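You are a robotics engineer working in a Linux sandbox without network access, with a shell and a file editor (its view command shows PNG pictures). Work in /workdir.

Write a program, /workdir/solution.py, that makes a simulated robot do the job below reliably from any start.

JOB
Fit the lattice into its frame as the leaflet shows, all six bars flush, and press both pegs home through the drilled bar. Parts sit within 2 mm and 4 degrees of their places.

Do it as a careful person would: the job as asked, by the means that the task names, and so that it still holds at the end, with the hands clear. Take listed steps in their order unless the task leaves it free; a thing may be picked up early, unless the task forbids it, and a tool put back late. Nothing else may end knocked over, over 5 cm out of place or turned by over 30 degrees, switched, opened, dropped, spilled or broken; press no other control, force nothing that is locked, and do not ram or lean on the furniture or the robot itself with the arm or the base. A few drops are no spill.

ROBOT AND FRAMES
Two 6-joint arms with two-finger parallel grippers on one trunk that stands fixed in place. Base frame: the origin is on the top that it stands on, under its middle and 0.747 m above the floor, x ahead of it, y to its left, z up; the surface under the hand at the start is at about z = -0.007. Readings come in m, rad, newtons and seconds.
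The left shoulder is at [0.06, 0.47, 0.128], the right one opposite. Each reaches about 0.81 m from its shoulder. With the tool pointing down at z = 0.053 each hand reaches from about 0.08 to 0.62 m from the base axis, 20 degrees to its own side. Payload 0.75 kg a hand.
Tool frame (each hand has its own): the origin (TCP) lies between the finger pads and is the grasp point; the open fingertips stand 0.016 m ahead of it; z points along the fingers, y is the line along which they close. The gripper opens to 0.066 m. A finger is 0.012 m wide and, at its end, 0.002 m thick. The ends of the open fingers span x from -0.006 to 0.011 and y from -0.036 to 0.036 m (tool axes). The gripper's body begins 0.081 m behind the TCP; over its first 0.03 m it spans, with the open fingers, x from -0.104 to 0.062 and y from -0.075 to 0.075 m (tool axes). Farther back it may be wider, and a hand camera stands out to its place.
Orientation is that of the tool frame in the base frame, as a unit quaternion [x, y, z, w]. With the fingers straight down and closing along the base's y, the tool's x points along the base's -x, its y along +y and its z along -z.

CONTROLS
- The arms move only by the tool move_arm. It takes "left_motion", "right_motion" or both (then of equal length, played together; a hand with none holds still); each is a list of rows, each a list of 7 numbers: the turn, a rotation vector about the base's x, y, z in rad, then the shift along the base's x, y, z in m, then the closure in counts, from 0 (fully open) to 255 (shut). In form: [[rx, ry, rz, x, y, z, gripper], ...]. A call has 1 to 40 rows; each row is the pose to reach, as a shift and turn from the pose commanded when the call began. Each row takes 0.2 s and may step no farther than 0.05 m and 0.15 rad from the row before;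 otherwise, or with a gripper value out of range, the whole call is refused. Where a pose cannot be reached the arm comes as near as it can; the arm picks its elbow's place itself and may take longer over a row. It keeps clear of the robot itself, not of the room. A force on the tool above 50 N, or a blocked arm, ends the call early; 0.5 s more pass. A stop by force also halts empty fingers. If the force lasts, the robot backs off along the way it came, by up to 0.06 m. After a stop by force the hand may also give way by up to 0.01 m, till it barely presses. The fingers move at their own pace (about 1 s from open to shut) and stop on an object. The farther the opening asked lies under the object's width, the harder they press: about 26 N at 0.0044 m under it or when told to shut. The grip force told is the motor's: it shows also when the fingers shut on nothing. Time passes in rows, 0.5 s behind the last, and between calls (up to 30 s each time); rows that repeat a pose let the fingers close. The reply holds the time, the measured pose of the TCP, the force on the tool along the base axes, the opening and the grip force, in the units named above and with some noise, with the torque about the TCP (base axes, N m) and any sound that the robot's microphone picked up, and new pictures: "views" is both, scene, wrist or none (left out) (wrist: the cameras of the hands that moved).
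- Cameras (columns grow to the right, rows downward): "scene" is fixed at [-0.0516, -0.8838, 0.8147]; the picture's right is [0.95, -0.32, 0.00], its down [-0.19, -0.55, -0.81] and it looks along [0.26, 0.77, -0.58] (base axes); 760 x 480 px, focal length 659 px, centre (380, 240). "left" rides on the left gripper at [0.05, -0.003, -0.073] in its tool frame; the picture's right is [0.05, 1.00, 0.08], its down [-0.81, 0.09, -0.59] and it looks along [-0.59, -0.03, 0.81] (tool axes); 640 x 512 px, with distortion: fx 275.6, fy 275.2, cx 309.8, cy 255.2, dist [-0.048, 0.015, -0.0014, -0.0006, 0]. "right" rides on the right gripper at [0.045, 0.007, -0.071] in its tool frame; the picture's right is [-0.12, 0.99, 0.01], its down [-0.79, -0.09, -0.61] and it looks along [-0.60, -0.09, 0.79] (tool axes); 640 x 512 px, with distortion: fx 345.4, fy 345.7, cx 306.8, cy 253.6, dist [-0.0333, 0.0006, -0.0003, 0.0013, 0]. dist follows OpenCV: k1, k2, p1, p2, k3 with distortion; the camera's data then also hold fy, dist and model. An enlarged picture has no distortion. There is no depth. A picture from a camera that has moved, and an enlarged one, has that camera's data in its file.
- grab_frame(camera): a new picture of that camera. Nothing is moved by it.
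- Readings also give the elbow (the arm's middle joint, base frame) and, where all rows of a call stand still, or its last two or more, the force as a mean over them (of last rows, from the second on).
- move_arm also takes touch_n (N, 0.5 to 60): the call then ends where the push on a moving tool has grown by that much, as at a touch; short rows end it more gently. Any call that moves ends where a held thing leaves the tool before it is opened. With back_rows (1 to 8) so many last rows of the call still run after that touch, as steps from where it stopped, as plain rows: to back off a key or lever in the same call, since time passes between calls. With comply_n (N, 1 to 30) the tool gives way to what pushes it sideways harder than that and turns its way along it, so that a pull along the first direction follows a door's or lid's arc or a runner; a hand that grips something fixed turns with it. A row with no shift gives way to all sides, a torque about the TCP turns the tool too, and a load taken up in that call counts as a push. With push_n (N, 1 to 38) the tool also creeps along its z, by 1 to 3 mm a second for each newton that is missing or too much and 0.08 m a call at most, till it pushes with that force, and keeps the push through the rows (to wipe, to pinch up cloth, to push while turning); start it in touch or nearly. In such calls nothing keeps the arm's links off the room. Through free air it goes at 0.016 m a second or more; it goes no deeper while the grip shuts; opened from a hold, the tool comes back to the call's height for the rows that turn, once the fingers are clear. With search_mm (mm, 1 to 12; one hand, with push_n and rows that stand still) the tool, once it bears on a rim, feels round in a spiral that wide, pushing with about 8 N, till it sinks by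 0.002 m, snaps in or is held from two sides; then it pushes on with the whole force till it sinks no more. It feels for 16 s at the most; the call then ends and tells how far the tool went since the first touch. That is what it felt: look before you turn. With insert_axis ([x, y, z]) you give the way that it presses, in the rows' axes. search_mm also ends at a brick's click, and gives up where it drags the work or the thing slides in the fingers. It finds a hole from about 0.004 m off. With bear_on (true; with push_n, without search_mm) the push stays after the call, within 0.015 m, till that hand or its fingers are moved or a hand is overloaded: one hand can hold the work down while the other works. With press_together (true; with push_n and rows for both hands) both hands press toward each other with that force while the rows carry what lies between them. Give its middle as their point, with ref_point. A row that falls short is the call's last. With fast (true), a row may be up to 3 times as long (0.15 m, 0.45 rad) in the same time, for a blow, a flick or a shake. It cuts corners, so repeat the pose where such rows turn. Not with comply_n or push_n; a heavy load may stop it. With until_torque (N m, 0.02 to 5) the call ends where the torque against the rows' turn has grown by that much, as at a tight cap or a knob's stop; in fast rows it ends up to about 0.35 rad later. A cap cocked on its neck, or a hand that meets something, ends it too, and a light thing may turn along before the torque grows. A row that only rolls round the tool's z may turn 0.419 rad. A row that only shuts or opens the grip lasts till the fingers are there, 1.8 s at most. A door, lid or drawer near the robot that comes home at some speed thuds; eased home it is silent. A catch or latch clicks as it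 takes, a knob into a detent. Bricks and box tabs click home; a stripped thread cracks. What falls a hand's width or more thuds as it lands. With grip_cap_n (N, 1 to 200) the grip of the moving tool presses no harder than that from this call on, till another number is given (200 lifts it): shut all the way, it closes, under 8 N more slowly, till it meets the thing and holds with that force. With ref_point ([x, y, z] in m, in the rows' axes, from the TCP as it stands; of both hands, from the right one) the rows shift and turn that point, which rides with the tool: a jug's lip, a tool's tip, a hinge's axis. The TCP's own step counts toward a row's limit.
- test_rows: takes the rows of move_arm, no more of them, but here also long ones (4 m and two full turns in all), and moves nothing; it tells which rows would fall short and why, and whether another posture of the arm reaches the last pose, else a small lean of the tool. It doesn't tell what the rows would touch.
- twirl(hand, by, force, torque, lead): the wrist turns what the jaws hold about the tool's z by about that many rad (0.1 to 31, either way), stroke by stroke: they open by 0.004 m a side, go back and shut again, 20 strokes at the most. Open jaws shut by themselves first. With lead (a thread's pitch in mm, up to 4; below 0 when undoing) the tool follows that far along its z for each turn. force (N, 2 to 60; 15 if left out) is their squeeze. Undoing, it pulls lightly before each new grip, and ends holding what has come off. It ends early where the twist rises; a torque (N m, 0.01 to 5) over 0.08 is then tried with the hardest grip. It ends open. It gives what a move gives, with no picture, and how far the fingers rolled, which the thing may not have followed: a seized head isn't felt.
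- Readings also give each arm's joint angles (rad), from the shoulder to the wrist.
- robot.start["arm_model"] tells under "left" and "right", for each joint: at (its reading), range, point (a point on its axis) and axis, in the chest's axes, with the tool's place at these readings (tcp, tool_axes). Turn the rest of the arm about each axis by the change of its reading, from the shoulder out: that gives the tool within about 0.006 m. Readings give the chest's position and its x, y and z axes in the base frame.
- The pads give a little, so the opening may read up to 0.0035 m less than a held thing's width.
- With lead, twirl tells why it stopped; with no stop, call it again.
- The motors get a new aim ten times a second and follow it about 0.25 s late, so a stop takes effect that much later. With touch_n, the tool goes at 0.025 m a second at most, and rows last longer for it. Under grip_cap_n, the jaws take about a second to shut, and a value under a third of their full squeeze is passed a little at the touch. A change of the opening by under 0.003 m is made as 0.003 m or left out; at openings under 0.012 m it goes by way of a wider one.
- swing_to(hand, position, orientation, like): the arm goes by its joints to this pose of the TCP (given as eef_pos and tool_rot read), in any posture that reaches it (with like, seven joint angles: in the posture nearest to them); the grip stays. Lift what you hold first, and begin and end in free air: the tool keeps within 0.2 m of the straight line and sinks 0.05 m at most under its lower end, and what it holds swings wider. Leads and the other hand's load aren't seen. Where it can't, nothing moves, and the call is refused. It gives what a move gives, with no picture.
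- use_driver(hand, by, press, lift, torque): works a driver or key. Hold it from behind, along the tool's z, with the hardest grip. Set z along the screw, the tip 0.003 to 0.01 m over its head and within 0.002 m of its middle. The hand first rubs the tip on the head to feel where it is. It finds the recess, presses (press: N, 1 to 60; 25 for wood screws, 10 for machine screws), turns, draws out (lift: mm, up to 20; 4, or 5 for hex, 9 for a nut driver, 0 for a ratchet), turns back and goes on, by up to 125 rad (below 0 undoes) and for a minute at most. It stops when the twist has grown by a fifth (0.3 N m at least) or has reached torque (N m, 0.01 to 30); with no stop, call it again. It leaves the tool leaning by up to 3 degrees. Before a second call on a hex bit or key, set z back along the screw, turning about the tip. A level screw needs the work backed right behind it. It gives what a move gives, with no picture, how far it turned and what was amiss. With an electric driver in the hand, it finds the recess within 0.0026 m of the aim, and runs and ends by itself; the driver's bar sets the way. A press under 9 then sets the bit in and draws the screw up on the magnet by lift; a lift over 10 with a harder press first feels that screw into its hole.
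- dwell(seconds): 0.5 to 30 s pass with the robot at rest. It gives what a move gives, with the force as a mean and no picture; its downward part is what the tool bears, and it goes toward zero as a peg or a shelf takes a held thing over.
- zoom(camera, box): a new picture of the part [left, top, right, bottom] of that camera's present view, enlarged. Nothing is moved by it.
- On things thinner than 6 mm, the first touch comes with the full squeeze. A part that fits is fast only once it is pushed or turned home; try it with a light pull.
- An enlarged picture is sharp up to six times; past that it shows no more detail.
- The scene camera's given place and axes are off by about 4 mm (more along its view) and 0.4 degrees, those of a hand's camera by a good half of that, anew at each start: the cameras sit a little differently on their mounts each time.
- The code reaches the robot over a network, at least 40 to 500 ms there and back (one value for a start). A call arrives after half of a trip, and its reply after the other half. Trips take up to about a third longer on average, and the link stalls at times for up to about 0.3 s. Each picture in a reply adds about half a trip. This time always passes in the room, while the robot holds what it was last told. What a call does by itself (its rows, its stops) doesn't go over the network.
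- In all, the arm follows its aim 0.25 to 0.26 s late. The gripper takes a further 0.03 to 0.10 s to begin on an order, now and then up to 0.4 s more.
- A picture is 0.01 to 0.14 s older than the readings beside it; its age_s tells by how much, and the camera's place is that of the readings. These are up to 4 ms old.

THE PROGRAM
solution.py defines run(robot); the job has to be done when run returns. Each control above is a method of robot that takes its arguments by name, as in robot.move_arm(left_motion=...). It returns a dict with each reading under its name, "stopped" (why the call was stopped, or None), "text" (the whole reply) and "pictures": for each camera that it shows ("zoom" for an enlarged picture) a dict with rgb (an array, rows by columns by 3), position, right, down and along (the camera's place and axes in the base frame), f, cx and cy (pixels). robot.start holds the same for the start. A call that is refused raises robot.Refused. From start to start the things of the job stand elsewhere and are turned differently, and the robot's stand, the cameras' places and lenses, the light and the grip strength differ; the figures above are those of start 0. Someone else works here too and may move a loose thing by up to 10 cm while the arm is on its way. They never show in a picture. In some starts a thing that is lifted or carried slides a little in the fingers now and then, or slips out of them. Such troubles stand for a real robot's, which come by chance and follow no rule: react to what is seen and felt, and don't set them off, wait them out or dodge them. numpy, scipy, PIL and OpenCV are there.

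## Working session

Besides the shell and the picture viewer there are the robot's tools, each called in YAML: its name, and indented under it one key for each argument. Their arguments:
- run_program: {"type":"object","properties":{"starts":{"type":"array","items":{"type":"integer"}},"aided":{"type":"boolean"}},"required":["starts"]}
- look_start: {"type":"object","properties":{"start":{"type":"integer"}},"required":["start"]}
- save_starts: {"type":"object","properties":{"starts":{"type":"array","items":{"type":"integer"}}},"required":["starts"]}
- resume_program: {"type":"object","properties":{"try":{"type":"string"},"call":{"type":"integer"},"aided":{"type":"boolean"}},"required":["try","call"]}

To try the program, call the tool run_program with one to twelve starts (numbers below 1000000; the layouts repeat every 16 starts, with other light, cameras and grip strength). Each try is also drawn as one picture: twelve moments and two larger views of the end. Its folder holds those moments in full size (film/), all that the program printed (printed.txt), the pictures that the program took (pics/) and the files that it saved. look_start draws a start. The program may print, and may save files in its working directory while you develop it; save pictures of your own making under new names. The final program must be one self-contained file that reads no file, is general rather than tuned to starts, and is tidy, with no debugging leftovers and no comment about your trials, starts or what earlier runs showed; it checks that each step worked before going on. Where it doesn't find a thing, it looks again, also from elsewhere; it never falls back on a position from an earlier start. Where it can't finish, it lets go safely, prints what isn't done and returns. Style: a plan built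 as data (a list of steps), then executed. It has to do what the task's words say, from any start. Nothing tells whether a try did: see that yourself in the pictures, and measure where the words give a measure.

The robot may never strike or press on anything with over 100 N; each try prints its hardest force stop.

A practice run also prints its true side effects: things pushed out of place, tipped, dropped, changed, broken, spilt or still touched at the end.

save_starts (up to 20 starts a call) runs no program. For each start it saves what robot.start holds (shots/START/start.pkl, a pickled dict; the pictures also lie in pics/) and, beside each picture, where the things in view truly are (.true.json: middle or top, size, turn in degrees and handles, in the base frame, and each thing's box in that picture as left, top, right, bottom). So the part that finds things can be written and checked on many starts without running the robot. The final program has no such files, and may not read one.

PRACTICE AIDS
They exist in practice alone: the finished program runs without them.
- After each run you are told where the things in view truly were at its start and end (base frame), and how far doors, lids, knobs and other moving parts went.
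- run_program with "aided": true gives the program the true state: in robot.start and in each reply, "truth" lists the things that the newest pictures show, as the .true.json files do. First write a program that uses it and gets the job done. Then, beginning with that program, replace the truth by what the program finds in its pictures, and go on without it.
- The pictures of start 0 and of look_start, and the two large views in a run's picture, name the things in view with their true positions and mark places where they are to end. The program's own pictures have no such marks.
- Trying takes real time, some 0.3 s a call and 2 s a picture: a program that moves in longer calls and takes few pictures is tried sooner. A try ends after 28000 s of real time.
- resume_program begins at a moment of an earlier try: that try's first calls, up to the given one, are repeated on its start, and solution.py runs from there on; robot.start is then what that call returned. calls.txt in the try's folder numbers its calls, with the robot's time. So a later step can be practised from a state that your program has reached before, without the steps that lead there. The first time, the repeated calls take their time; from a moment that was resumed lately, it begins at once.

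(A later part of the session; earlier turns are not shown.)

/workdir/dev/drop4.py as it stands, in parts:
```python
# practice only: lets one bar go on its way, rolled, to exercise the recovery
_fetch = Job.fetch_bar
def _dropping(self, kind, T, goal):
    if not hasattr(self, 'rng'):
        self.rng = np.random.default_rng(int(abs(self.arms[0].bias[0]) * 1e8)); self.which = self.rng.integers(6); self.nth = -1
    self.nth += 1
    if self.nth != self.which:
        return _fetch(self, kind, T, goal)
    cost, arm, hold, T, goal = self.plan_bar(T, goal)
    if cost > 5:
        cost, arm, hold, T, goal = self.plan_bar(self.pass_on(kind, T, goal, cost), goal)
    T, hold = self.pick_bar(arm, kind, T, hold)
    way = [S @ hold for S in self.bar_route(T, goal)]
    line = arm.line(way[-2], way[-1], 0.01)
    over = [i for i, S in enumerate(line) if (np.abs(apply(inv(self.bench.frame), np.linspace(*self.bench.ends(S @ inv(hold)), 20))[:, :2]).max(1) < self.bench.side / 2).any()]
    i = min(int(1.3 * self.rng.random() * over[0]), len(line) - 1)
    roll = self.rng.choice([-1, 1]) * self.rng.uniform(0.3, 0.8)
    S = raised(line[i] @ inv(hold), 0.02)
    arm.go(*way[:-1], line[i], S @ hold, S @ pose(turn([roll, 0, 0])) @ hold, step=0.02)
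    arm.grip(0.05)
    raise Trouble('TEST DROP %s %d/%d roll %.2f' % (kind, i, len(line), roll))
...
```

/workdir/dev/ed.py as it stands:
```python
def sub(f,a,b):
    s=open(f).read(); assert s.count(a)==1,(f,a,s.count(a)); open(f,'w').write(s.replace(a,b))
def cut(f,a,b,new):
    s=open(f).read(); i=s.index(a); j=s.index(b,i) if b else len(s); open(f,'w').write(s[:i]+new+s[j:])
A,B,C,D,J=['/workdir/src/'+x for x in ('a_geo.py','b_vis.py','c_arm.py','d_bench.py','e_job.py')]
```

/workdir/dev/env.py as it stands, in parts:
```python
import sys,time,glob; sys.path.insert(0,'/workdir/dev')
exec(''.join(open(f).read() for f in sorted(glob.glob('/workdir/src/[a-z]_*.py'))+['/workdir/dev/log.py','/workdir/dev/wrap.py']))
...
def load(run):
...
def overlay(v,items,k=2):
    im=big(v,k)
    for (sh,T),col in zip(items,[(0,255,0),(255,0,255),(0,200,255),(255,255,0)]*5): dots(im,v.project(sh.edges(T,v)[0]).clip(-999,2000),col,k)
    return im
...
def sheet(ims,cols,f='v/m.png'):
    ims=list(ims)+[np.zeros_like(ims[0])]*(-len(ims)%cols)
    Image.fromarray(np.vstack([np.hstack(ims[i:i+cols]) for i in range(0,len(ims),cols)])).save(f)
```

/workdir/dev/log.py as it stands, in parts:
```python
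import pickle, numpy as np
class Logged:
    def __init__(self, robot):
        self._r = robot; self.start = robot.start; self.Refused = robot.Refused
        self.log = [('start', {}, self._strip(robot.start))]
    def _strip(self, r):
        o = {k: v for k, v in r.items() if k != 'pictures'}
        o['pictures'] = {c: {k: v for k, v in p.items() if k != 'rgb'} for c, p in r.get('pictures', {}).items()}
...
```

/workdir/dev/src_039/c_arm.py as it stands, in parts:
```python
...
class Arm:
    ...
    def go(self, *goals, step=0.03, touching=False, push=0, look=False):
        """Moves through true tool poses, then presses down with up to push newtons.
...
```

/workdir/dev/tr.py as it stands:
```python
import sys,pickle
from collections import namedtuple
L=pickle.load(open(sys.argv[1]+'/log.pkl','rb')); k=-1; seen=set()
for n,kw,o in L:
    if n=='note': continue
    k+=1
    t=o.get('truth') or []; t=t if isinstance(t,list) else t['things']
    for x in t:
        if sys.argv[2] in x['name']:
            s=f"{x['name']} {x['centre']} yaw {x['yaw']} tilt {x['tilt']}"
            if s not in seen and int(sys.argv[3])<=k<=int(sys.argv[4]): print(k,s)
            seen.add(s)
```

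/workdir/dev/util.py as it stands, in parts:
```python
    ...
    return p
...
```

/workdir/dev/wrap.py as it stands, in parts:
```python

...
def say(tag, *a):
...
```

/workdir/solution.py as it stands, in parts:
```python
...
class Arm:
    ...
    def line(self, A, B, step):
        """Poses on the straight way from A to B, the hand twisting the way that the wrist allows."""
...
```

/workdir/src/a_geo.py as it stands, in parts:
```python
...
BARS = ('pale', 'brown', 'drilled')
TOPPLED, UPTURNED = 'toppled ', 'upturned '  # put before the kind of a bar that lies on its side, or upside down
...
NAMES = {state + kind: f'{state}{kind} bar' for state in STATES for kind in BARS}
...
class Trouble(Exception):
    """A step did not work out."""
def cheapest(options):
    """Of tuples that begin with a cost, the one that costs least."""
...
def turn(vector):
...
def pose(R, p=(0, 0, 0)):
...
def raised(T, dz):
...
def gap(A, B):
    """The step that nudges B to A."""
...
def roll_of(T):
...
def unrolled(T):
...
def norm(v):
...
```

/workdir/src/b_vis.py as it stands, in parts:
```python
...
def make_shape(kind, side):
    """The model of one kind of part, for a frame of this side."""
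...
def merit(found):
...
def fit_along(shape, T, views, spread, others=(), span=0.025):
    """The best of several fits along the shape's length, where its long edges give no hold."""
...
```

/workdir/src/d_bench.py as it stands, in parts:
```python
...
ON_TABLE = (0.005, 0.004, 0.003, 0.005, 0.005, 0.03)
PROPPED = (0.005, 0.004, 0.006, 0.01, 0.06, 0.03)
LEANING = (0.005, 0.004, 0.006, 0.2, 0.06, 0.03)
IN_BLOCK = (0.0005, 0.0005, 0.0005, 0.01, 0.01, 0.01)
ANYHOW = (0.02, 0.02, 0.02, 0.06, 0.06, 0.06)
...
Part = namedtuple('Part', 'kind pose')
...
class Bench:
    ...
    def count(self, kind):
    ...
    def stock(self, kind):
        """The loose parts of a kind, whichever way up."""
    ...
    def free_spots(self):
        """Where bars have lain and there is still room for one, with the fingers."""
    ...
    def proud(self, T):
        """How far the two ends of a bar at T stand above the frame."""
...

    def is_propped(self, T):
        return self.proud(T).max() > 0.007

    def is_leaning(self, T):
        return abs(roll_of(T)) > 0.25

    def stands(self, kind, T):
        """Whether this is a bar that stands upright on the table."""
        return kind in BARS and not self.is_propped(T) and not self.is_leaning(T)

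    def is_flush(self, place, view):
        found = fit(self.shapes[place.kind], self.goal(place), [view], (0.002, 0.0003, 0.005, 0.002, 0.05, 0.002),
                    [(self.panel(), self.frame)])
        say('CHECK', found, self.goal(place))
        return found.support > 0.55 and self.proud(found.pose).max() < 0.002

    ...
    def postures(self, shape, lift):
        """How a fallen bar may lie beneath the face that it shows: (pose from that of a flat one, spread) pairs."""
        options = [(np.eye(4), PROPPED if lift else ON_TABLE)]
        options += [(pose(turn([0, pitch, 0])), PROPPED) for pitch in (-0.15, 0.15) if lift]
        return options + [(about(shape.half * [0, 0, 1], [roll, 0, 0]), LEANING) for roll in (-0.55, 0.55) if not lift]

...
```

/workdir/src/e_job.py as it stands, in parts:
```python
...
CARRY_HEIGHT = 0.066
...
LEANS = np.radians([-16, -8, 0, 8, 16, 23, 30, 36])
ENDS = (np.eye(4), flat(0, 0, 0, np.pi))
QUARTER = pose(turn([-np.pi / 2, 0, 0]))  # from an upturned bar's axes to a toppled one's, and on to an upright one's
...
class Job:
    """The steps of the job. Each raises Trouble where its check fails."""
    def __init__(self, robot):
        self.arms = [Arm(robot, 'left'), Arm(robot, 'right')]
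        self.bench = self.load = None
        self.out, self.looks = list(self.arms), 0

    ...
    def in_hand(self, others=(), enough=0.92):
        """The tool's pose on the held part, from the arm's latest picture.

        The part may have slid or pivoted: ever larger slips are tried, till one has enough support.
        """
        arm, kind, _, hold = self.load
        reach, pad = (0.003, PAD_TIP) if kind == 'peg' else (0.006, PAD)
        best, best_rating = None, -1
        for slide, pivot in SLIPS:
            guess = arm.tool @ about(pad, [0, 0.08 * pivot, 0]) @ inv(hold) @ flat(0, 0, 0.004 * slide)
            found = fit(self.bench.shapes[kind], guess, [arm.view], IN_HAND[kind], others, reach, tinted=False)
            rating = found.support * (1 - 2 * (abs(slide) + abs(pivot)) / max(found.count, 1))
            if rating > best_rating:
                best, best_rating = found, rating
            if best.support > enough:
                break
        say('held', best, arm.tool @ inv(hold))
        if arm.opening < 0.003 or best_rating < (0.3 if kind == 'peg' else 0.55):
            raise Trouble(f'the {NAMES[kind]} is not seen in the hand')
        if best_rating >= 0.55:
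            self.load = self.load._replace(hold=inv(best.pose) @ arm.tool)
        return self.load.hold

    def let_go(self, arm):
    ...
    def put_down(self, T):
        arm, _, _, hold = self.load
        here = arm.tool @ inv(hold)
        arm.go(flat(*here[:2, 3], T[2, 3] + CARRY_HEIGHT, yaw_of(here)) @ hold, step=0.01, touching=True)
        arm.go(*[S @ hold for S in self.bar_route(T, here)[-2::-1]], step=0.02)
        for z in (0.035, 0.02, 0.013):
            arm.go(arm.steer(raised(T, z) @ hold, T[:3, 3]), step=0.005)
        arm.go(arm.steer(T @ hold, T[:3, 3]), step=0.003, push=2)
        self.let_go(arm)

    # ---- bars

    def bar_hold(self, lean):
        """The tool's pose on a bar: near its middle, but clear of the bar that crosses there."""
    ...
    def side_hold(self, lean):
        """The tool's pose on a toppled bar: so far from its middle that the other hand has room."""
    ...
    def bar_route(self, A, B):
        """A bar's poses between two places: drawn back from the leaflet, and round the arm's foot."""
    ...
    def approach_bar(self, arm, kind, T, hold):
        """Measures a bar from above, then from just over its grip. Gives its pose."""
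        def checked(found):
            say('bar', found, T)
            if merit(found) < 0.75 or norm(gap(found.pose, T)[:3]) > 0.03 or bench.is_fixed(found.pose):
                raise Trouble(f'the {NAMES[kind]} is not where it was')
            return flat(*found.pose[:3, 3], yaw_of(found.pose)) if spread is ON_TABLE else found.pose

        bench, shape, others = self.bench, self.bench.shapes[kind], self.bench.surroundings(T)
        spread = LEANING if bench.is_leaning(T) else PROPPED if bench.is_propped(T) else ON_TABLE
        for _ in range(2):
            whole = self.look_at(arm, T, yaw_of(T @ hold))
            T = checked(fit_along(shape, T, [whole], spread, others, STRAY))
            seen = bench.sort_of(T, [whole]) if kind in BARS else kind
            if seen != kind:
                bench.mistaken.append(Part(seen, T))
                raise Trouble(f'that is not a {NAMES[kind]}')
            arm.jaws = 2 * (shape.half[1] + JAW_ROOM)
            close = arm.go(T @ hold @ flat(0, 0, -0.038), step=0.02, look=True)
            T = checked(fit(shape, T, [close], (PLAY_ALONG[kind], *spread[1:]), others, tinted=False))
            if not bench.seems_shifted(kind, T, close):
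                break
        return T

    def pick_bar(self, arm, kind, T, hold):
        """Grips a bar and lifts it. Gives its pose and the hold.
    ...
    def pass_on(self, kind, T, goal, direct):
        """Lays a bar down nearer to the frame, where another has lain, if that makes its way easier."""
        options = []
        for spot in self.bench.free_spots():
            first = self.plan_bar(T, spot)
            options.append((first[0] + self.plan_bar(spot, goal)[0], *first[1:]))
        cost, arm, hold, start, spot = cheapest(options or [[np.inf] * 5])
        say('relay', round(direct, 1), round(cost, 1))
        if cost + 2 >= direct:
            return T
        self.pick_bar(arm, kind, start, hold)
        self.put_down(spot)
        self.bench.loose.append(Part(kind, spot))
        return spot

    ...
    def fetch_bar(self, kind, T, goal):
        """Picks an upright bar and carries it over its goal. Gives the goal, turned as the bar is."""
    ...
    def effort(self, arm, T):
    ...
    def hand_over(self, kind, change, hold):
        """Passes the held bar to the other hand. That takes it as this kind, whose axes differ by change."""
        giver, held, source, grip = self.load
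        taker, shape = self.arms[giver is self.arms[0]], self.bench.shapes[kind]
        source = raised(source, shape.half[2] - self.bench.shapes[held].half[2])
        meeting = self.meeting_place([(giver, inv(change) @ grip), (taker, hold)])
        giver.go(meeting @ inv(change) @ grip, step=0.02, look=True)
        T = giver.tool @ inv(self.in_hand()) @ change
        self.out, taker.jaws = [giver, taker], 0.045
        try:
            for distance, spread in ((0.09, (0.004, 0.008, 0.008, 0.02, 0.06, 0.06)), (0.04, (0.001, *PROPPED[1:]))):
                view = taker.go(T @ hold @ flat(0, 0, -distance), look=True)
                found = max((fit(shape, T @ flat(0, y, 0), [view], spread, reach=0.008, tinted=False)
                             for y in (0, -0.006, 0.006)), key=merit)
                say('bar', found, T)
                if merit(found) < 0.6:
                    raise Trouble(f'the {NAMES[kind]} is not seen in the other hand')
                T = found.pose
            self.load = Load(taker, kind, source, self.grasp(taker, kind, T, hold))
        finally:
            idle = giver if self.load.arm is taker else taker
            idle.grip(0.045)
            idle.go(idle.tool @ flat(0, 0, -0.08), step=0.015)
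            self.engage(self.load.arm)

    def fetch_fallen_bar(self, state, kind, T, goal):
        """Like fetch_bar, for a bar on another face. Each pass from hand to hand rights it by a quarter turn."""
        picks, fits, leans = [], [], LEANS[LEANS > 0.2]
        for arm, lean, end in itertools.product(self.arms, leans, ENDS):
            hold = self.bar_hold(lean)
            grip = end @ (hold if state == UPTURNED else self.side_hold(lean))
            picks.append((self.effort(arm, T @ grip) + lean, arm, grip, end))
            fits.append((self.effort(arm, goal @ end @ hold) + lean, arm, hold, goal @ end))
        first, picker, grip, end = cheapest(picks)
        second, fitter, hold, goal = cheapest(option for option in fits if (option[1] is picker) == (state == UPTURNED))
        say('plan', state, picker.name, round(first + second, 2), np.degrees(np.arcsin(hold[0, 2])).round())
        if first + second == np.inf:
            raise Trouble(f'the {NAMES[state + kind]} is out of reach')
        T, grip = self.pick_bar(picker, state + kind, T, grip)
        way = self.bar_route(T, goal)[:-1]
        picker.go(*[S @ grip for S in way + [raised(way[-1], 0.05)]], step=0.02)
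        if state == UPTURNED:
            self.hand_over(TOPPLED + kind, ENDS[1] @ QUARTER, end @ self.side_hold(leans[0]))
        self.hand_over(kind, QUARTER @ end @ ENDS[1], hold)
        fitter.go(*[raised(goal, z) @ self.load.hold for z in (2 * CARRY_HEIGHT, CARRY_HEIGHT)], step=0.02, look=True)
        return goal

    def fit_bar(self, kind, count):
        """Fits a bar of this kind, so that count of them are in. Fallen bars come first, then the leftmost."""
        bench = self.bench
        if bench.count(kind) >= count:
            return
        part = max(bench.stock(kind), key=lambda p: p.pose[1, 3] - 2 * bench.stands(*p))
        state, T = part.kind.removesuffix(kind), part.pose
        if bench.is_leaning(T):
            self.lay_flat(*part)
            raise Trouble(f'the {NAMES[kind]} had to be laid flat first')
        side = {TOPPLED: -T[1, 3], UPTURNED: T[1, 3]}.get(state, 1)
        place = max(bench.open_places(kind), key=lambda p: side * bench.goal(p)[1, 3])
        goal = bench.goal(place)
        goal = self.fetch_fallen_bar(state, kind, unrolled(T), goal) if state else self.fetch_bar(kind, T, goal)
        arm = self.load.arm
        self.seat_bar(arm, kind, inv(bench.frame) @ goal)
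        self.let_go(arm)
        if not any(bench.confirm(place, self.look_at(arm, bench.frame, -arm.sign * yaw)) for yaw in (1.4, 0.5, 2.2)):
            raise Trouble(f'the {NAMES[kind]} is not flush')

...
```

```bash
cd /workdir && for s in 134 138; do echo == $s; awk '/TEST DROP/{f=1} f' runs/045_start$s/trace.txt | grep -v "candidate block\|holes\|way " | cut -c1-130 | head -24; done; python3 dev/tr.py runs/045_start134 drilled 130 300;  python3 dev/tr.py runs/045_start138 pale 20 300; for s in 135 136; do echo == $s; awk '/TEST DROP/{f=1} f' runs/045_start$s/trace.txt | grep -v "candidate block\|holes\|way " | cut -c1-130 | head -42; done
```

```text
== 134
126 TROUBLE TEST DROP drilled 3/21 roll 0.64
138 refound 0.90/2791 [-0.1,-0.7,1.1,-2.4,1.,0.2]
138 candidate brown 1.0 [0.27,-0.38,0.01] -1.58 [7.6,7.8] -0.0
138 candidate brown 0.99 [0.47,-0.39,0.] -1.53 [-2.1,-2.3] -0.0
138 candidate brown 0.99 [0.34,-0.44,0.01] -1.44 [0.56,0.58] 0.0
138 candidate upturned brown 1.2 [0.22,0.04,0.] 0.12 [-1.97,-0.85] 0.0
138 plan upturned  right inf 16.0
138 TROUBLE the upturned drilled bar is out of reach
151 refound 0.95/1841 [-0.,0.7,-0.3,0.6,-0.9,0.2]
151 candidate upturned brown 1.24 [0.22,0.04,0.01] 0.12 [-0.77,-0.42] -0.0
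151 plan upturned  right inf 16.0
151 TROUBLE the upturned drilled bar is out of reach
164 refound 0.92/2774 [0.,-0.3,0.3,-0.,-1.1,-0.1]
164 candidate brown 1.01 [0.48,-0.39,0.] -1.53 [-1.34,-1.43] 0.0
164 candidate brown 0.97 [0.26,-0.4,0.02] -1.58 [12.1,12.3] -0.0
164 candidate brown 0.96 [0.34,-0.46,0.01] -1.44 [1.9,1.98] 0.0
164 candidate upturned brown 1.24 [0.22,0.04,0.01] 0.12 [-0.33,-0.49] -0.01
164 plan upturned  right inf 16.0
164 TROUBLE the upturned drilled bar is out of reach
177 refound 0.92/2081 [-0.,-0.3,-0.1,-1.8,0.6,-0.4]
177 candidate brown 1.01 [0.27,-0.38,0.01] -1.58 [8.7,9.] -0.0
177 candidate brown 1.01 [0.34,-0.44,0.01] -1.44 [1.81,1.84] 0.0
177 candidate brown 0.99 [0.47,-0.42,0.01] -1.53 [-0.88,-1.17] -0.0
177 candidate upturned brown 1.2 [0.22,0.04,0.01] 0.12 [0.82,0.83] -0.0
== 138
29 TROUBLE TEST DROP pale 2/34 roll 0.68
41 refound 0.95/1026 [0.,0.1,-0.9,0.9,0.4,0.1]
41 candidate pale 1.21 [0.32,-0.31,0.01] 0.04 [-0.74,-0.64] 0.0
41 candidate pale 1.14 [0.36,0.27,0.01] 0.18 [0.73,0.2] 0.0
41 candidate brown 1.28 [0.29,-0.26,0.01] 0.05 [-1.07,-1.1] -0.0
41 candidate brown 1.25 [0.37,0.2,0.] 0.49 [-1.25,-1.37] 0.0
41 candidate brown 1.23 [0.38,-0.2,0.] -0.15 [-2.1,-1.2] -0.0
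41 candidate toppled pale 1.27 [0.3,0.32,0.01] 2.93 [19.4,-3.8] 0.04
41 plan toppled  left 1.28 16.0
43 bar 0.77/193 [0.1,0.7,2.3,3.2,0.,-0.4]
44 bar 0.69/157 [-3.7,0.7,-4.8,1.9,32.3,-6.4]
44 TROUBLE the toppled pale bar is not where it was
58 refound 0.94/1698 [-0.1,0.2,0.8,1.,-0.3,-0.5]
58 candidate pale 1.2 [0.32,-0.31,0.01] 0.03 [-1.29,-1.21] -0.0
58 candidate pale 1.13 [0.36,0.27,0.01] 0.18 [-0.25,-0.6] 0.0
58 candidate brown 1.29 [0.29,-0.26,0.01] 0.05 [-0.7,-0.11] -0.0
58 candidate brown 1.22 [0.37,0.2,0.01] 0.49 [-1.29,-1.05] 0.0
58 candidate brown 1.18 [0.38,-0.2,0.01] -0.15 [-2.,-1.5] -0.01
58 candidate toppled pale 1.25 [0.3,0.31,0.01] 2.91 [19.3,-4.8] 0.23
58 plan toppled  left 1.29 16.0
60 bar 0.76/190 [1.,-0.9,1.9,4.,-4.3,0.6]
61 bar 0.72/165 [-4.3,0.5,-5.1,2.4,29.8,-4.8]
61 TROUBLE the toppled pale bar is not where it was
75 refound 0.96/1099 [0.2,-0.1,-0.1,1.3,-0.6,0.6]
26 pale lattice bar [0.372, 0.427, 0.007] yaw 172.0 tilt 0
27 pale lattice bar [0.371, 0.428, 0.034] yaw 172.0 tilt 0
28 pale lattice bar [0.293, 0.333, 0.097] yaw 173.0 tilt 38
29 pale lattice bar [0.306, 0.314, 0.015] yaw 168.0 tilt 77
== 135
99 TROUBLE TEST DROP brown 1/43 roll -0.52
111 refound 0.92/1428 [-0.3,-0.9,-0.7,-1.8,0.6,2.4]
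111 candidate brown 1.22 [0.32,-0.12,0.01] 0.1 [-0.78,-1.6] 0.0
111 candidate brown 1.13 [0.35,-0.17,0.01] -0.04 [-0.65,-0.85] -0.0
111 candidate upturned brown 1.18 [0.29,0.18,0.01] 0.14 [2.4,2.2] -0.02
111 plan upturned  left 0.87 16.0
113 bar 0.96/232 [0.,-0.4,-0.9,-0.6,-0.6,0.5]
114 bar 0.97/156 [0.7,0.4,-0.6,0.8,-3.2,0.]
114 shifted 0.0
114 room [1.2,17.]
116 grasp [2.7,-8.8,15.5,-39.4,-24.3,-13.1]
117 grasp [3.2,-9.7,15.1,-47.2,-26.8,-14.3]
118 grasp [3.2,-9.3,15.1,-47.7,-28.8,-10.4]
119 width 14.1
119 TROUBLE the hand has no proper grip on the upturned brown bar
133 refound 0.92/1499 [-14.8,-9.1,-0.6,-1.4,-3.2,6.5]
133 candidate brown 1.24 [0.32,-0.12,0.01] 0.1 [0.08,-0.15] 0.0
133 candidate brown 1.16 [0.35,-0.17,0.01] -0.04 [-0.61,-0.36] -0.0
133 candidate brown 0.98 [0.28,0.16,0.01] 0.16 [0.84,0.94] 0.0
133 candidate upturned brown 1.2 [0.29,0.16,0.01] 0.16 [3.2,3.9] -0.03
133 plan upturned  left 0.88 16.0
135 bar 0.97/234 [0.,-0.2,-1.2,-1.,1.2,1.6]
136 bar 1.00/160 [0.3,0.5,-0.9,0.3,-1.6,0.7]
136 shifted 0.0
136 room [4.8,20.6]
138 grasp [0.6,-0.3,1.1,4.7,-7.4,0.1]
139 width 15.2
141 meet 0.11 [0.21,0.06,0.15] [-35.,0.,90.]
142 held 0.94/87 [-0.1,-0.4,-0.2,-0.,-0.6,-13.7]
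143 bar 0.92/194 [3.4,-1.2,-1.,1.6,-13.7,-7.5]
144 bar 0.93/187 [0.2,0.8,0.3,-0.5,1.2,0.4]
146 grasp [-0.7,0.6,-0.,-2.2,-1.,1.8]
147 width 23.4
150 meet 0.12 [0.21,-0.06,0.15] [35.,0.,-90.]
151 held 0.93/106 [-2.1,-0.1,2.5,-0.1,13.5,-3.3]
152 bar 0.94/146 [3.,1.,-6.,0.2,-21.3,1.5]
153 bar 0.91/135 [0.2,0.3,0.8,-0.4,1.3,-0.6]
155 grasp [0.5,0.7,-0.5,-0.1,5.1,4.2]
156 width 15.0
160 held 0.99/144 [-0.,-0.1,2.7,-0.,16.6,-5.4]
160 frame 0.77/414 [-3.8,-1.9,1.5,-3.7,0.3,0.7]
162 over -1 [0.21,0.06] [0.,0.7,0.8,4.9,-2.5,0.1]
== 136
97 TROUBLE TEST DROP brown 10/42 roll 0.37
110 refound 0.93/1602 [-0.9,0.1,-0.4,-4.4,-4.6,0.2]
110 candidate brown 1.22 [0.41,0.11,0.01] -0.11 [0.35,0.54] 0.0
110 candidate toppled brown 1.35 [0.23,-0.24,0.01] -0.4 [-4.2,-2.3] -0.01
110 plan toppled  right 1.92 36.0
111 bar 1.00/228 [-1.,1.1,-0.7,-1.4,4.1,-0.1]
112 bar 0.96/192 [1.2,0.4,-2.4,-0.6,-3.3,-2.1]
112 shifted -0.09
112 room [29.7,6.4]
114 grasp [-1.9,3.9,6.3,9.,-5.4,3.1]
115 grasp [-1.7,3.7,6.3,7.1,-2.7,6.8]
116 grasp [-1.5,4.,6.,11.8,-8.1,9.4]
117 width 22.3
117 TROUBLE the hand has no proper grip on the toppled brown bar
132 refound 0.90/1631 [5.5,-2.2,-0.1,-0.5,-0.4,-10.3]
132 candidate brown 1.13 [0.41,0.11,0.01] -0.1 [-2.1,-1.9] 0.0
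132 candidate toppled brown 1.31 [0.23,-0.24,0.01] -0.38 [-6.3,-5.2] -0.03
132 plan toppled  right 1.92 36.0
133 bar 1.00/228 [0.2,0.2,1.8,-1.3,1.3,-1.]
134 bar 0.98/200 [-0.,-0.1,-2.,-0.7,-2.6,-2.3]
134 shifted -0.09
134 room [40.5,17.1]
136 grasp [-0.7,1.8,3.3,2.3,0.7,2.3]
137 grasp [-0.5,2.1,3.,9.2,-2.9,7.1]
138 width 22.3
140 meet 0.26 [0.21,0.,0.15] [55.,-0.,-90.]
141 held 0.96/186 [-0.6,-0.4,1.,-0.1,1.1,0.6]
142 bar 0.82/70 [0.,-3.2,0.7,-0.2,-3.,3.9]
143 bar 0.84/71 [-0.,-0.3,1.6,-0.2,6.1,0.2]
145 grasp [0.1,0.5,0.1,1.2,3.,2.3]
146 width 14.5
150 held 0.97/148 [0.,0.2,0.1,-0.,-8.6,-2.4]
150 frame 0.91/297 [1.5,-1.7,-0.5,-4.1,-0.3,1.7]
152 over -1 [0.28,0.02] [0.1,-0.5,-2.1,10.4,-1.,-1.5]
153 over -1 [-0.09,0.25] [0.1,0.1,-0.6,15.6,0.7,0.5]
155 held 0.99/129 [-0.,0.,0.5,0.,-10.3,1.3]
155 ends [-0.12,0.54]
159 frame 0.80/1359 [3.,3.,1.5,4.3,-0.6,5.3]
159 CHECK 0.96/82 [0.1,-0.,-0.8,-0.,-5.,0.1]
159 plan drilled left 1.85 23.0 [-6.,-107.9]
160 bar 0.95/214 [-1.6,-0.3,2.4,0.6,-1.4,0.4]
161 bar 0.99/160 [0.,0.3,-1.3,-0.,-0.5,-0.2]
```

```bash
cd /workdir && cat > dev/t35.py <<'EOF'
from env import *
job,V=load('runs/045_start138'); sh=make_shape(TOPPLED+'pale',job.L); ims=[]
for v in V:
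    if v.call in (43,44,60,61):
        n=[n for n in v.notes if n['tag']=='bar'][0]; T=n['args'][1]; F=n['args'][0][0]
        for r in (0.01,0.05,0.1,0.2):
            G=T if v.call in (43,60) or r==0.01 else prev[r]
            f=fit_along(sh,G,[v],(0.005,0.004,0.006,r,0.06,0.03))
            print(v.call,r,round(f.support,2),f.count,f.pose[:3,3].round(3),round(roll_of(f.pose),2),round(f.pose[2,0],3))
            prev=globals().get('prev',{}); prev[r]=f.pose
        if v.call<50: ims.append(overlay(v,[(sh,F),(sh,f.pose)],2))
sheet(ims,2)
EOF
python3 dev/t35.py
```

```text
43 0.01 0.77 193 [0.3  0.32 0.02] 0.0 -0.092
43 0.05 0.78 195 [0.3  0.31 0.02] 0.06 -0.094
43 0.1 0.78 196 [0.3  0.31 0.02] 0.11 -0.096
43 0.2 0.78 196 [0.3  0.31 0.02] 0.14 -0.097
44 0.01 0.77 169 [0.3  0.31 0.02] 0.0 -0.084
44 0.05 0.76 167 [0.3  0.31 0.02] 0.02 -0.083
44 0.1 0.93 223 [0.3  0.31 0.01] 0.24 -0.096
44 0.2 0.93 223 [0.3  0.31 0.01] 0.24 -0.096
60 0.01 0.76 191 [0.3  0.32 0.02] 0.0 -0.091
60 0.05 0.76 191 [0.3  0.31 0.02] 0.09 -0.093
60 0.1 0.78 194 [0.3  0.31 0.02] 0.17 -0.096
60 0.2 0.77 193 [0.3  0.31 0.02] 0.21 -0.098
61 0.01 0.77 171 [0.3  0.31 0.02] 0.0 -0.081
61 0.05 0.92 217 [0.3  0.31 0.01] 0.22 -0.099
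61 0.1 0.92 217 [0.3  0.31 0.01] 0.22 -0.098
61 0.2 0.92 218 [0.3  0.31 0.01] 0.23 -0.096
```

View /workdir/v/m.png

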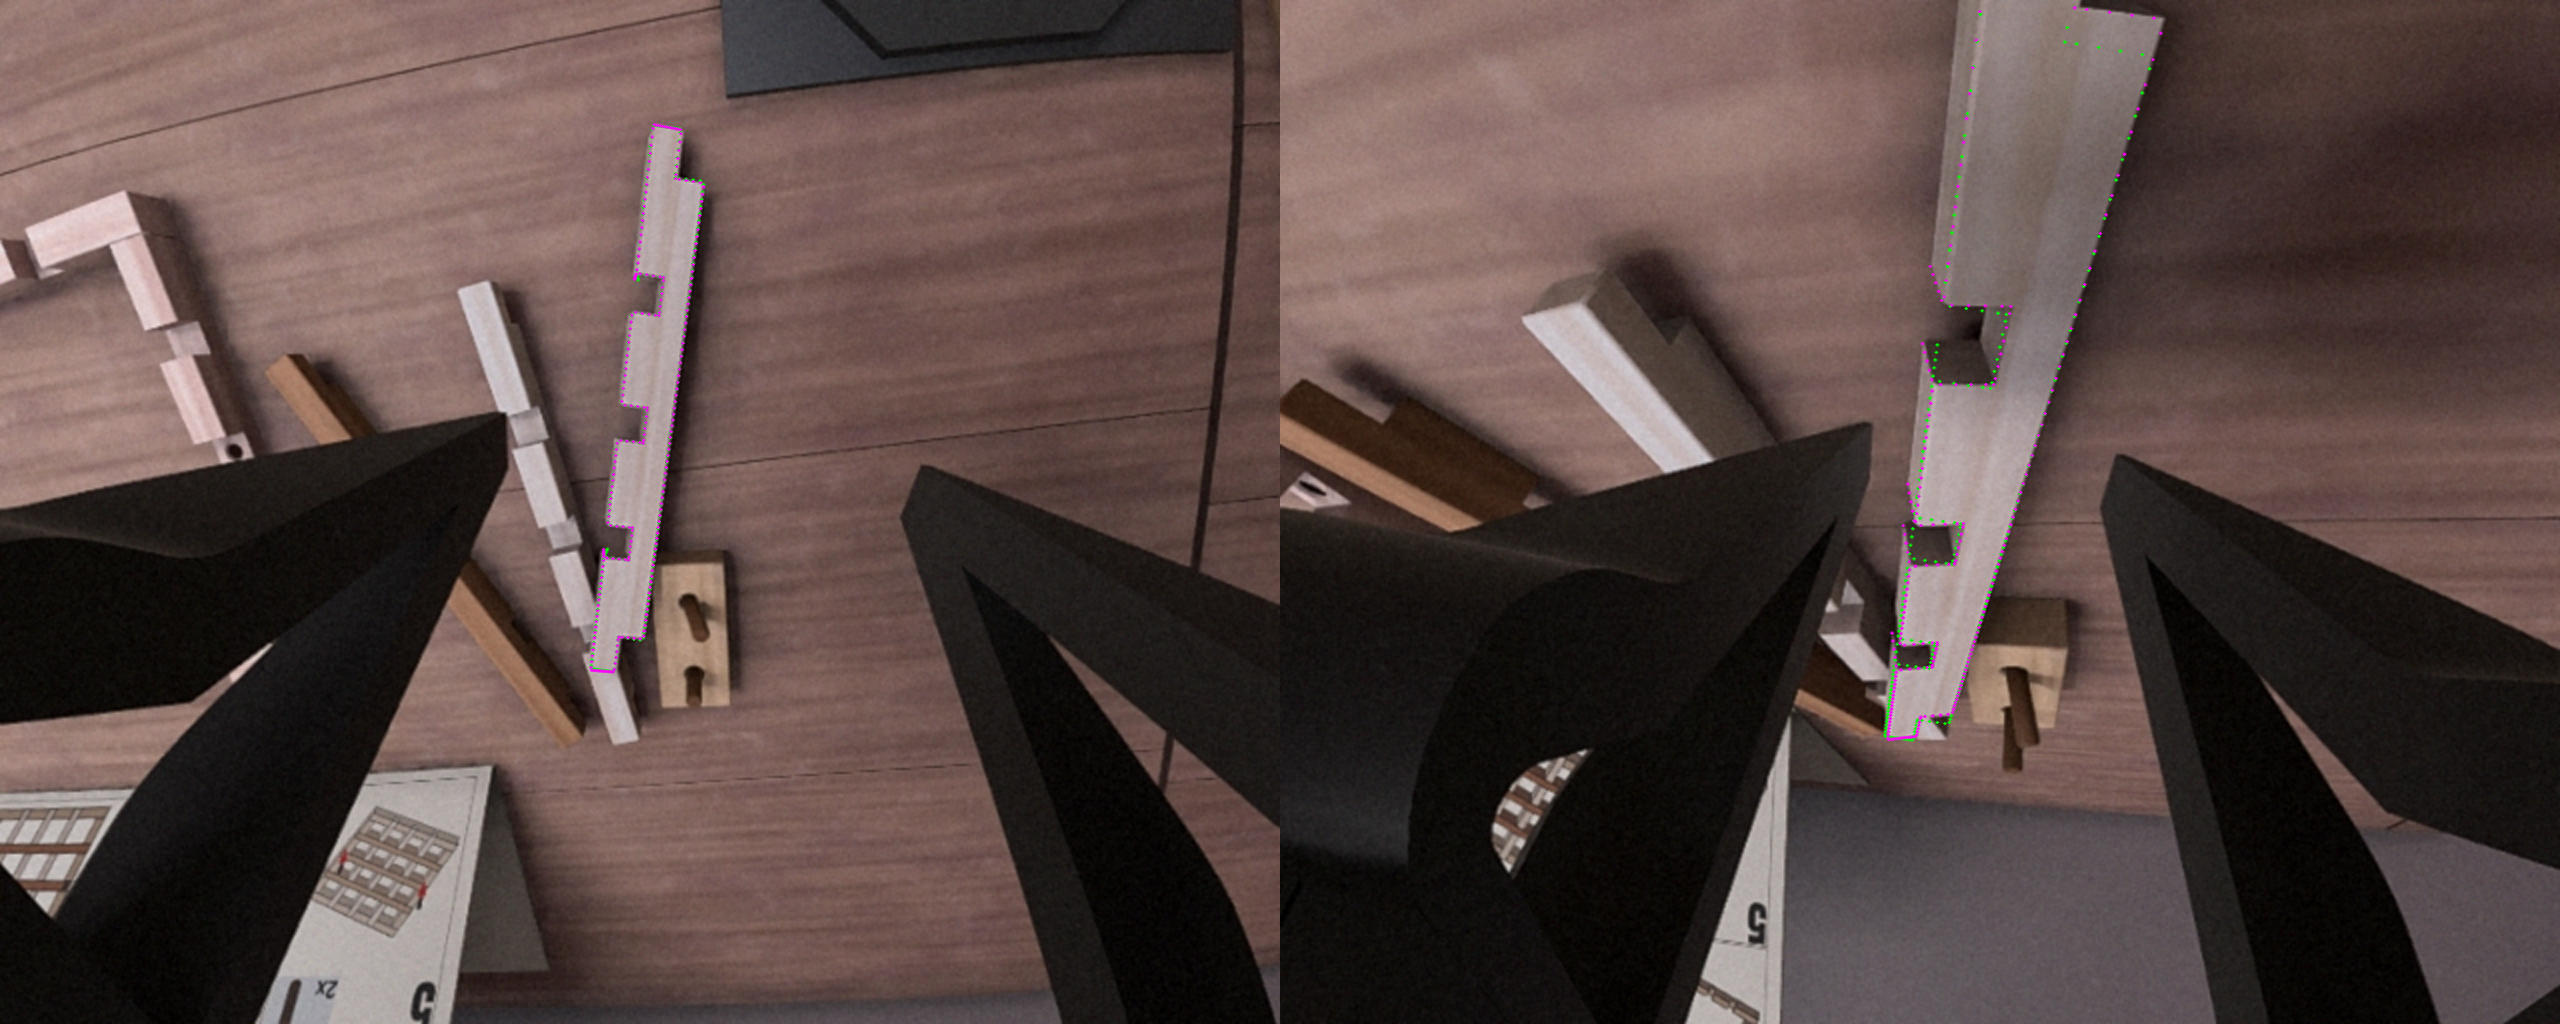

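```bash
cd /workdir && python3 - <<'EOF'
import sys; sys.path.insert(0,'/workdir/dev')
from ed import *
sub(D,'''PROPPED = (0.005, 0.004, 0.006, 0.01, 0.06, 0.03)
LEANING = (0.005, 0.004, 0.006, 0.2, 0.06, 0.03)
''','''ASKEW = (0.005, 0.004, 0.006, 0.12, 0.06, 0.03)
IN_OTHER_HAND = (0.004, 0.008, 0.008, 0.02, 0.06, 0.06), (0.001, 0.004, 0.006, 0.01, 0.06, 0.03)  # at each of two looks
''')
sub(D,"PROPPED if lift else ON_TABLE","ASKEW if lift else ON_TABLE")
sub(D,"])), PROPPED) for pitch","])), ASKEW) for pitch")
sub(D,"]), LEANING) for roll","]), ASKEW) for roll")
cut(D,"    def is_propped(self, T):","    def is_flush(",'''    def is_leaning(self, T):
        return abs(roll_of(T)) > 0.3

    def is_askew(self, T):
        """Whether a bar at T rests on something else than the table."""
        return self.proud(T).max() > 0.007 or abs(roll_of(T)) > 0.1

    def stands(self, kind, T):
        """Whether this is a bar that stands upright on the table."""
        return kind in BARS and not self.is_askew(T)

''')
sub(J,"        spread = LEANING if bench.is_leaning(T) else PROPPED if bench.is_propped(T) else ON_TABLE\n","        spread, least = (ASKEW, 0.65) if bench.is_askew(T) else (ON_TABLE, 0.75)\n")
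sub(J,"if merit(found) < 0.75 or norm(gap(found.pose, T)[:3]) > 0.03","if merit(found) < least or norm(gap(found.pose, T)[:3]) > 0.03")
sub(J,"in ((0.09, (0.004, 0.008, 0.008, 0.02, 0.06, 0.06)), (0.04, (0.001, *PROPPED[1:]))):","in zip((0.09, 0.04), IN_OTHER_HAND):")
cut(J,"    def fetch_fallen_bar(self","    def fit_bar(",'''    def plan_fallen_bar(self, state, T, goal):
        """The easiest way to right a bar and take it to the goal: (cost, picker, grip, end, fitter, hold, goal)."""
        picks, fits = [], []
        for arm, lean, end in itertools.product(self.arms, PASSING_LEANS, ENDS):
            hold = self.bar_hold(lean)
            grip = end @ (hold if state == UPTURNED else self.side_hold(lean))
            picks.append((self.effort(arm, T @ grip) + lean, arm, grip, end))
            fits.append((self.effort(arm, goal @ end @ hold) + lean, arm, hold, goal @ end))
        return cheapest((first[0] + last[0], *first[1:], *last[1:]) for first, last in itertools.product(picks, fits)
                        if (first[1] is last[1]) == (state == UPTURNED))

    def fetch_fallen_bar(self, state, kind, T, goal):
        """Like fetch_bar, for a bar on another face. Each pass from hand to hand rights it by a quarter turn.

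        Where the last hand cannot reach the goal, it stands the bar on a free spot.
        """
        cost, picker, grip, end, fitter, hold, target = self.plan_fallen_bar(state, T, goal)
        spots = self.bench.free_spots() if cost == np.inf else []
        if spots:
            cost, picker, grip, end, fitter, hold, target = cheapest(self.plan_fallen_bar(state, T, S) for S in spots)
        say('plan', state, picker.name, round(cost, 2), np.degrees(np.arcsin(hold[0, 2])).round(), len(spots))
        if cost == np.inf:
            raise Trouble(f'the {NAMES[state + kind]} is out of reach')
        T, grip = self.pick_bar(picker, state + kind, T, grip)
        way = self.bar_route(T, target)[:-1]
        picker.go(*[S @ grip for S in way + [raised(way[-1], 0.05)]], step=0.02)
        if state == UPTURNED:
            self.hand_over(TOPPLED + kind, ENDS[1] @ QUARTER, end @ self.side_hold(PASSING_LEANS[0]))
        self.hand_over(kind, QUARTER @ end @ ENDS[1], hold)
        fitter.go(*[raised(target, z * CARRY_HEIGHT) @ self.load.hold for z in (2, 1)], step=0.02, look=True)
        if not spots:
            return target
        self.put_down(target)
        return self.fetch_bar(kind, target, goal)

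''')
sub(J,"ENDS = (np.eye(4)","PASSING_LEANS = LEANS[LEANS > 0.2]  # these leave room for the other hand\nENDS = (np.eye(4)")
sub(J,'''        self.put_down(spot)
        self.bench.loose.append(Part(kind, spot))
''','''        self.put_down(spot)
''')
sub(J,"        arm, _, _, hold = self.load\n        here = arm.tool","        arm, kind, _, hold = self.load\n        here = arm.tool")
sub(J,"step=0.003, push=2)\n        self.let_go(arm)\n","step=0.003, push=2)\n        self.let_go(arm)\n        self.bench.loose.append(Part(kind, T))\n")
cut(J,"    def fit_bar(","        state, T = part.kind",'''    def fit_bar(self, kind, count):
        """Fits a bar of this kind, so that count of them are in."""
        def urgency(part):
            """Fallen bars come first, then the leftmost; but last those that have often been tried."""
            tries = sum(norm(gap(part.pose, S)[:3]) < 0.015 for S in self.tried)
            return part.pose[1, 3] - 2 * bench.stands(*part) - 4 * (tries // 3)

        bench = self.bench
        if bench.count(kind) >= count:
            return
        part = max(bench.stock(kind), key=urgency)
        self.tried.append(part.pose)
''')
sub(J,"self.out, self.looks = list(self.arms), 0","self.out, self.tried, self.looks = list(self.arms), [], 0")
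sub(J,"self.fetch_fallen_bar(state, kind, unrolled(T), goal)","self.fetch_fallen_bar(state, kind, T, goal)")
EOF
grep -n "PROPPED\|LEANING\|is_propped" src/*; grep -n "TEST DROP" runs/045_start13[48]/trace.txt; cat dev/resume.py
```

```text
runs/045_start134/trace.txt:118:126 TROUBLE TEST DROP drilled 3/21 roll 0.64
runs/045_start138/trace.txt:30:29 TROUBLE TEST DROP pale 2/34 roll 0.68

# practice only: for tries resumed after a slip, which have not seen where the bars lay
_free = Bench.free_spots
def _spots(self):
    self.vacated += [flat(0.29, 0.24, self.frame[2, 3], 0.17)]
    return _free(self)
Bench.free_spots = _spots
del PLAN[4:]
_init = Job.__init__
def _init2(self, robot):
    start = dict(robot.start); start['pictures'] = {}
    for name in ('left', 'right'):
        reply = robot.grab_frame(camera=name)
        start['pictures'].update(reply['pictures'])
    reply = robot.dwell(seconds=0.5)
    start.update({k: v for k, v in reply.items() if k != 'pictures'})
    robot.start = start
    _init(self, robot)
Job.__init__ = _init2
```

```bash
cd /workdir && grep -n "def urgency\|def plan_fallen_bar\|PASSING_LEANS =" src/e_job.py && python3 - <<'EOF'
import sys; sys.path.insert(0,'/workdir/dev')
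from ed import *
f='/workdir/dev/drop4.py'
if 'FORCED' not in open(f).read():
    sub(f,"    self.nth += 1\n","""        self.forced = [v for k, v in FORCED.items() if norm(self.bench.frame[:2, 3] - k) < 0.012]
        if self.forced:
            self.which = self.forced[0][0]
    self.nth += 1
""")
    sub(f,"    S = raised(line[i]","    if self.forced:\n        _, i, roll = self.forced[0]\n    S = raised(line[i]")
    sub(f,"_fetch = Job.fetch_bar\n","_fetch = Job.fetch_bar\nFORCED = {(0.234, 0.168): (5, 3, 0.64), (0.313, -0.017): (0, 2, 0.68)}\n")
EOF
sh dev/build.sh dev/drop4.py && python3 -m pyflakes solution.py 2>/dev/null | head
```

```text
8:PASSING_LEANS = LEANS[LEANS > 0.2]  # these leave room for the other hand
393:    def plan_fallen_bar(self, state, T, goal):
430:        def urgency(part):
```

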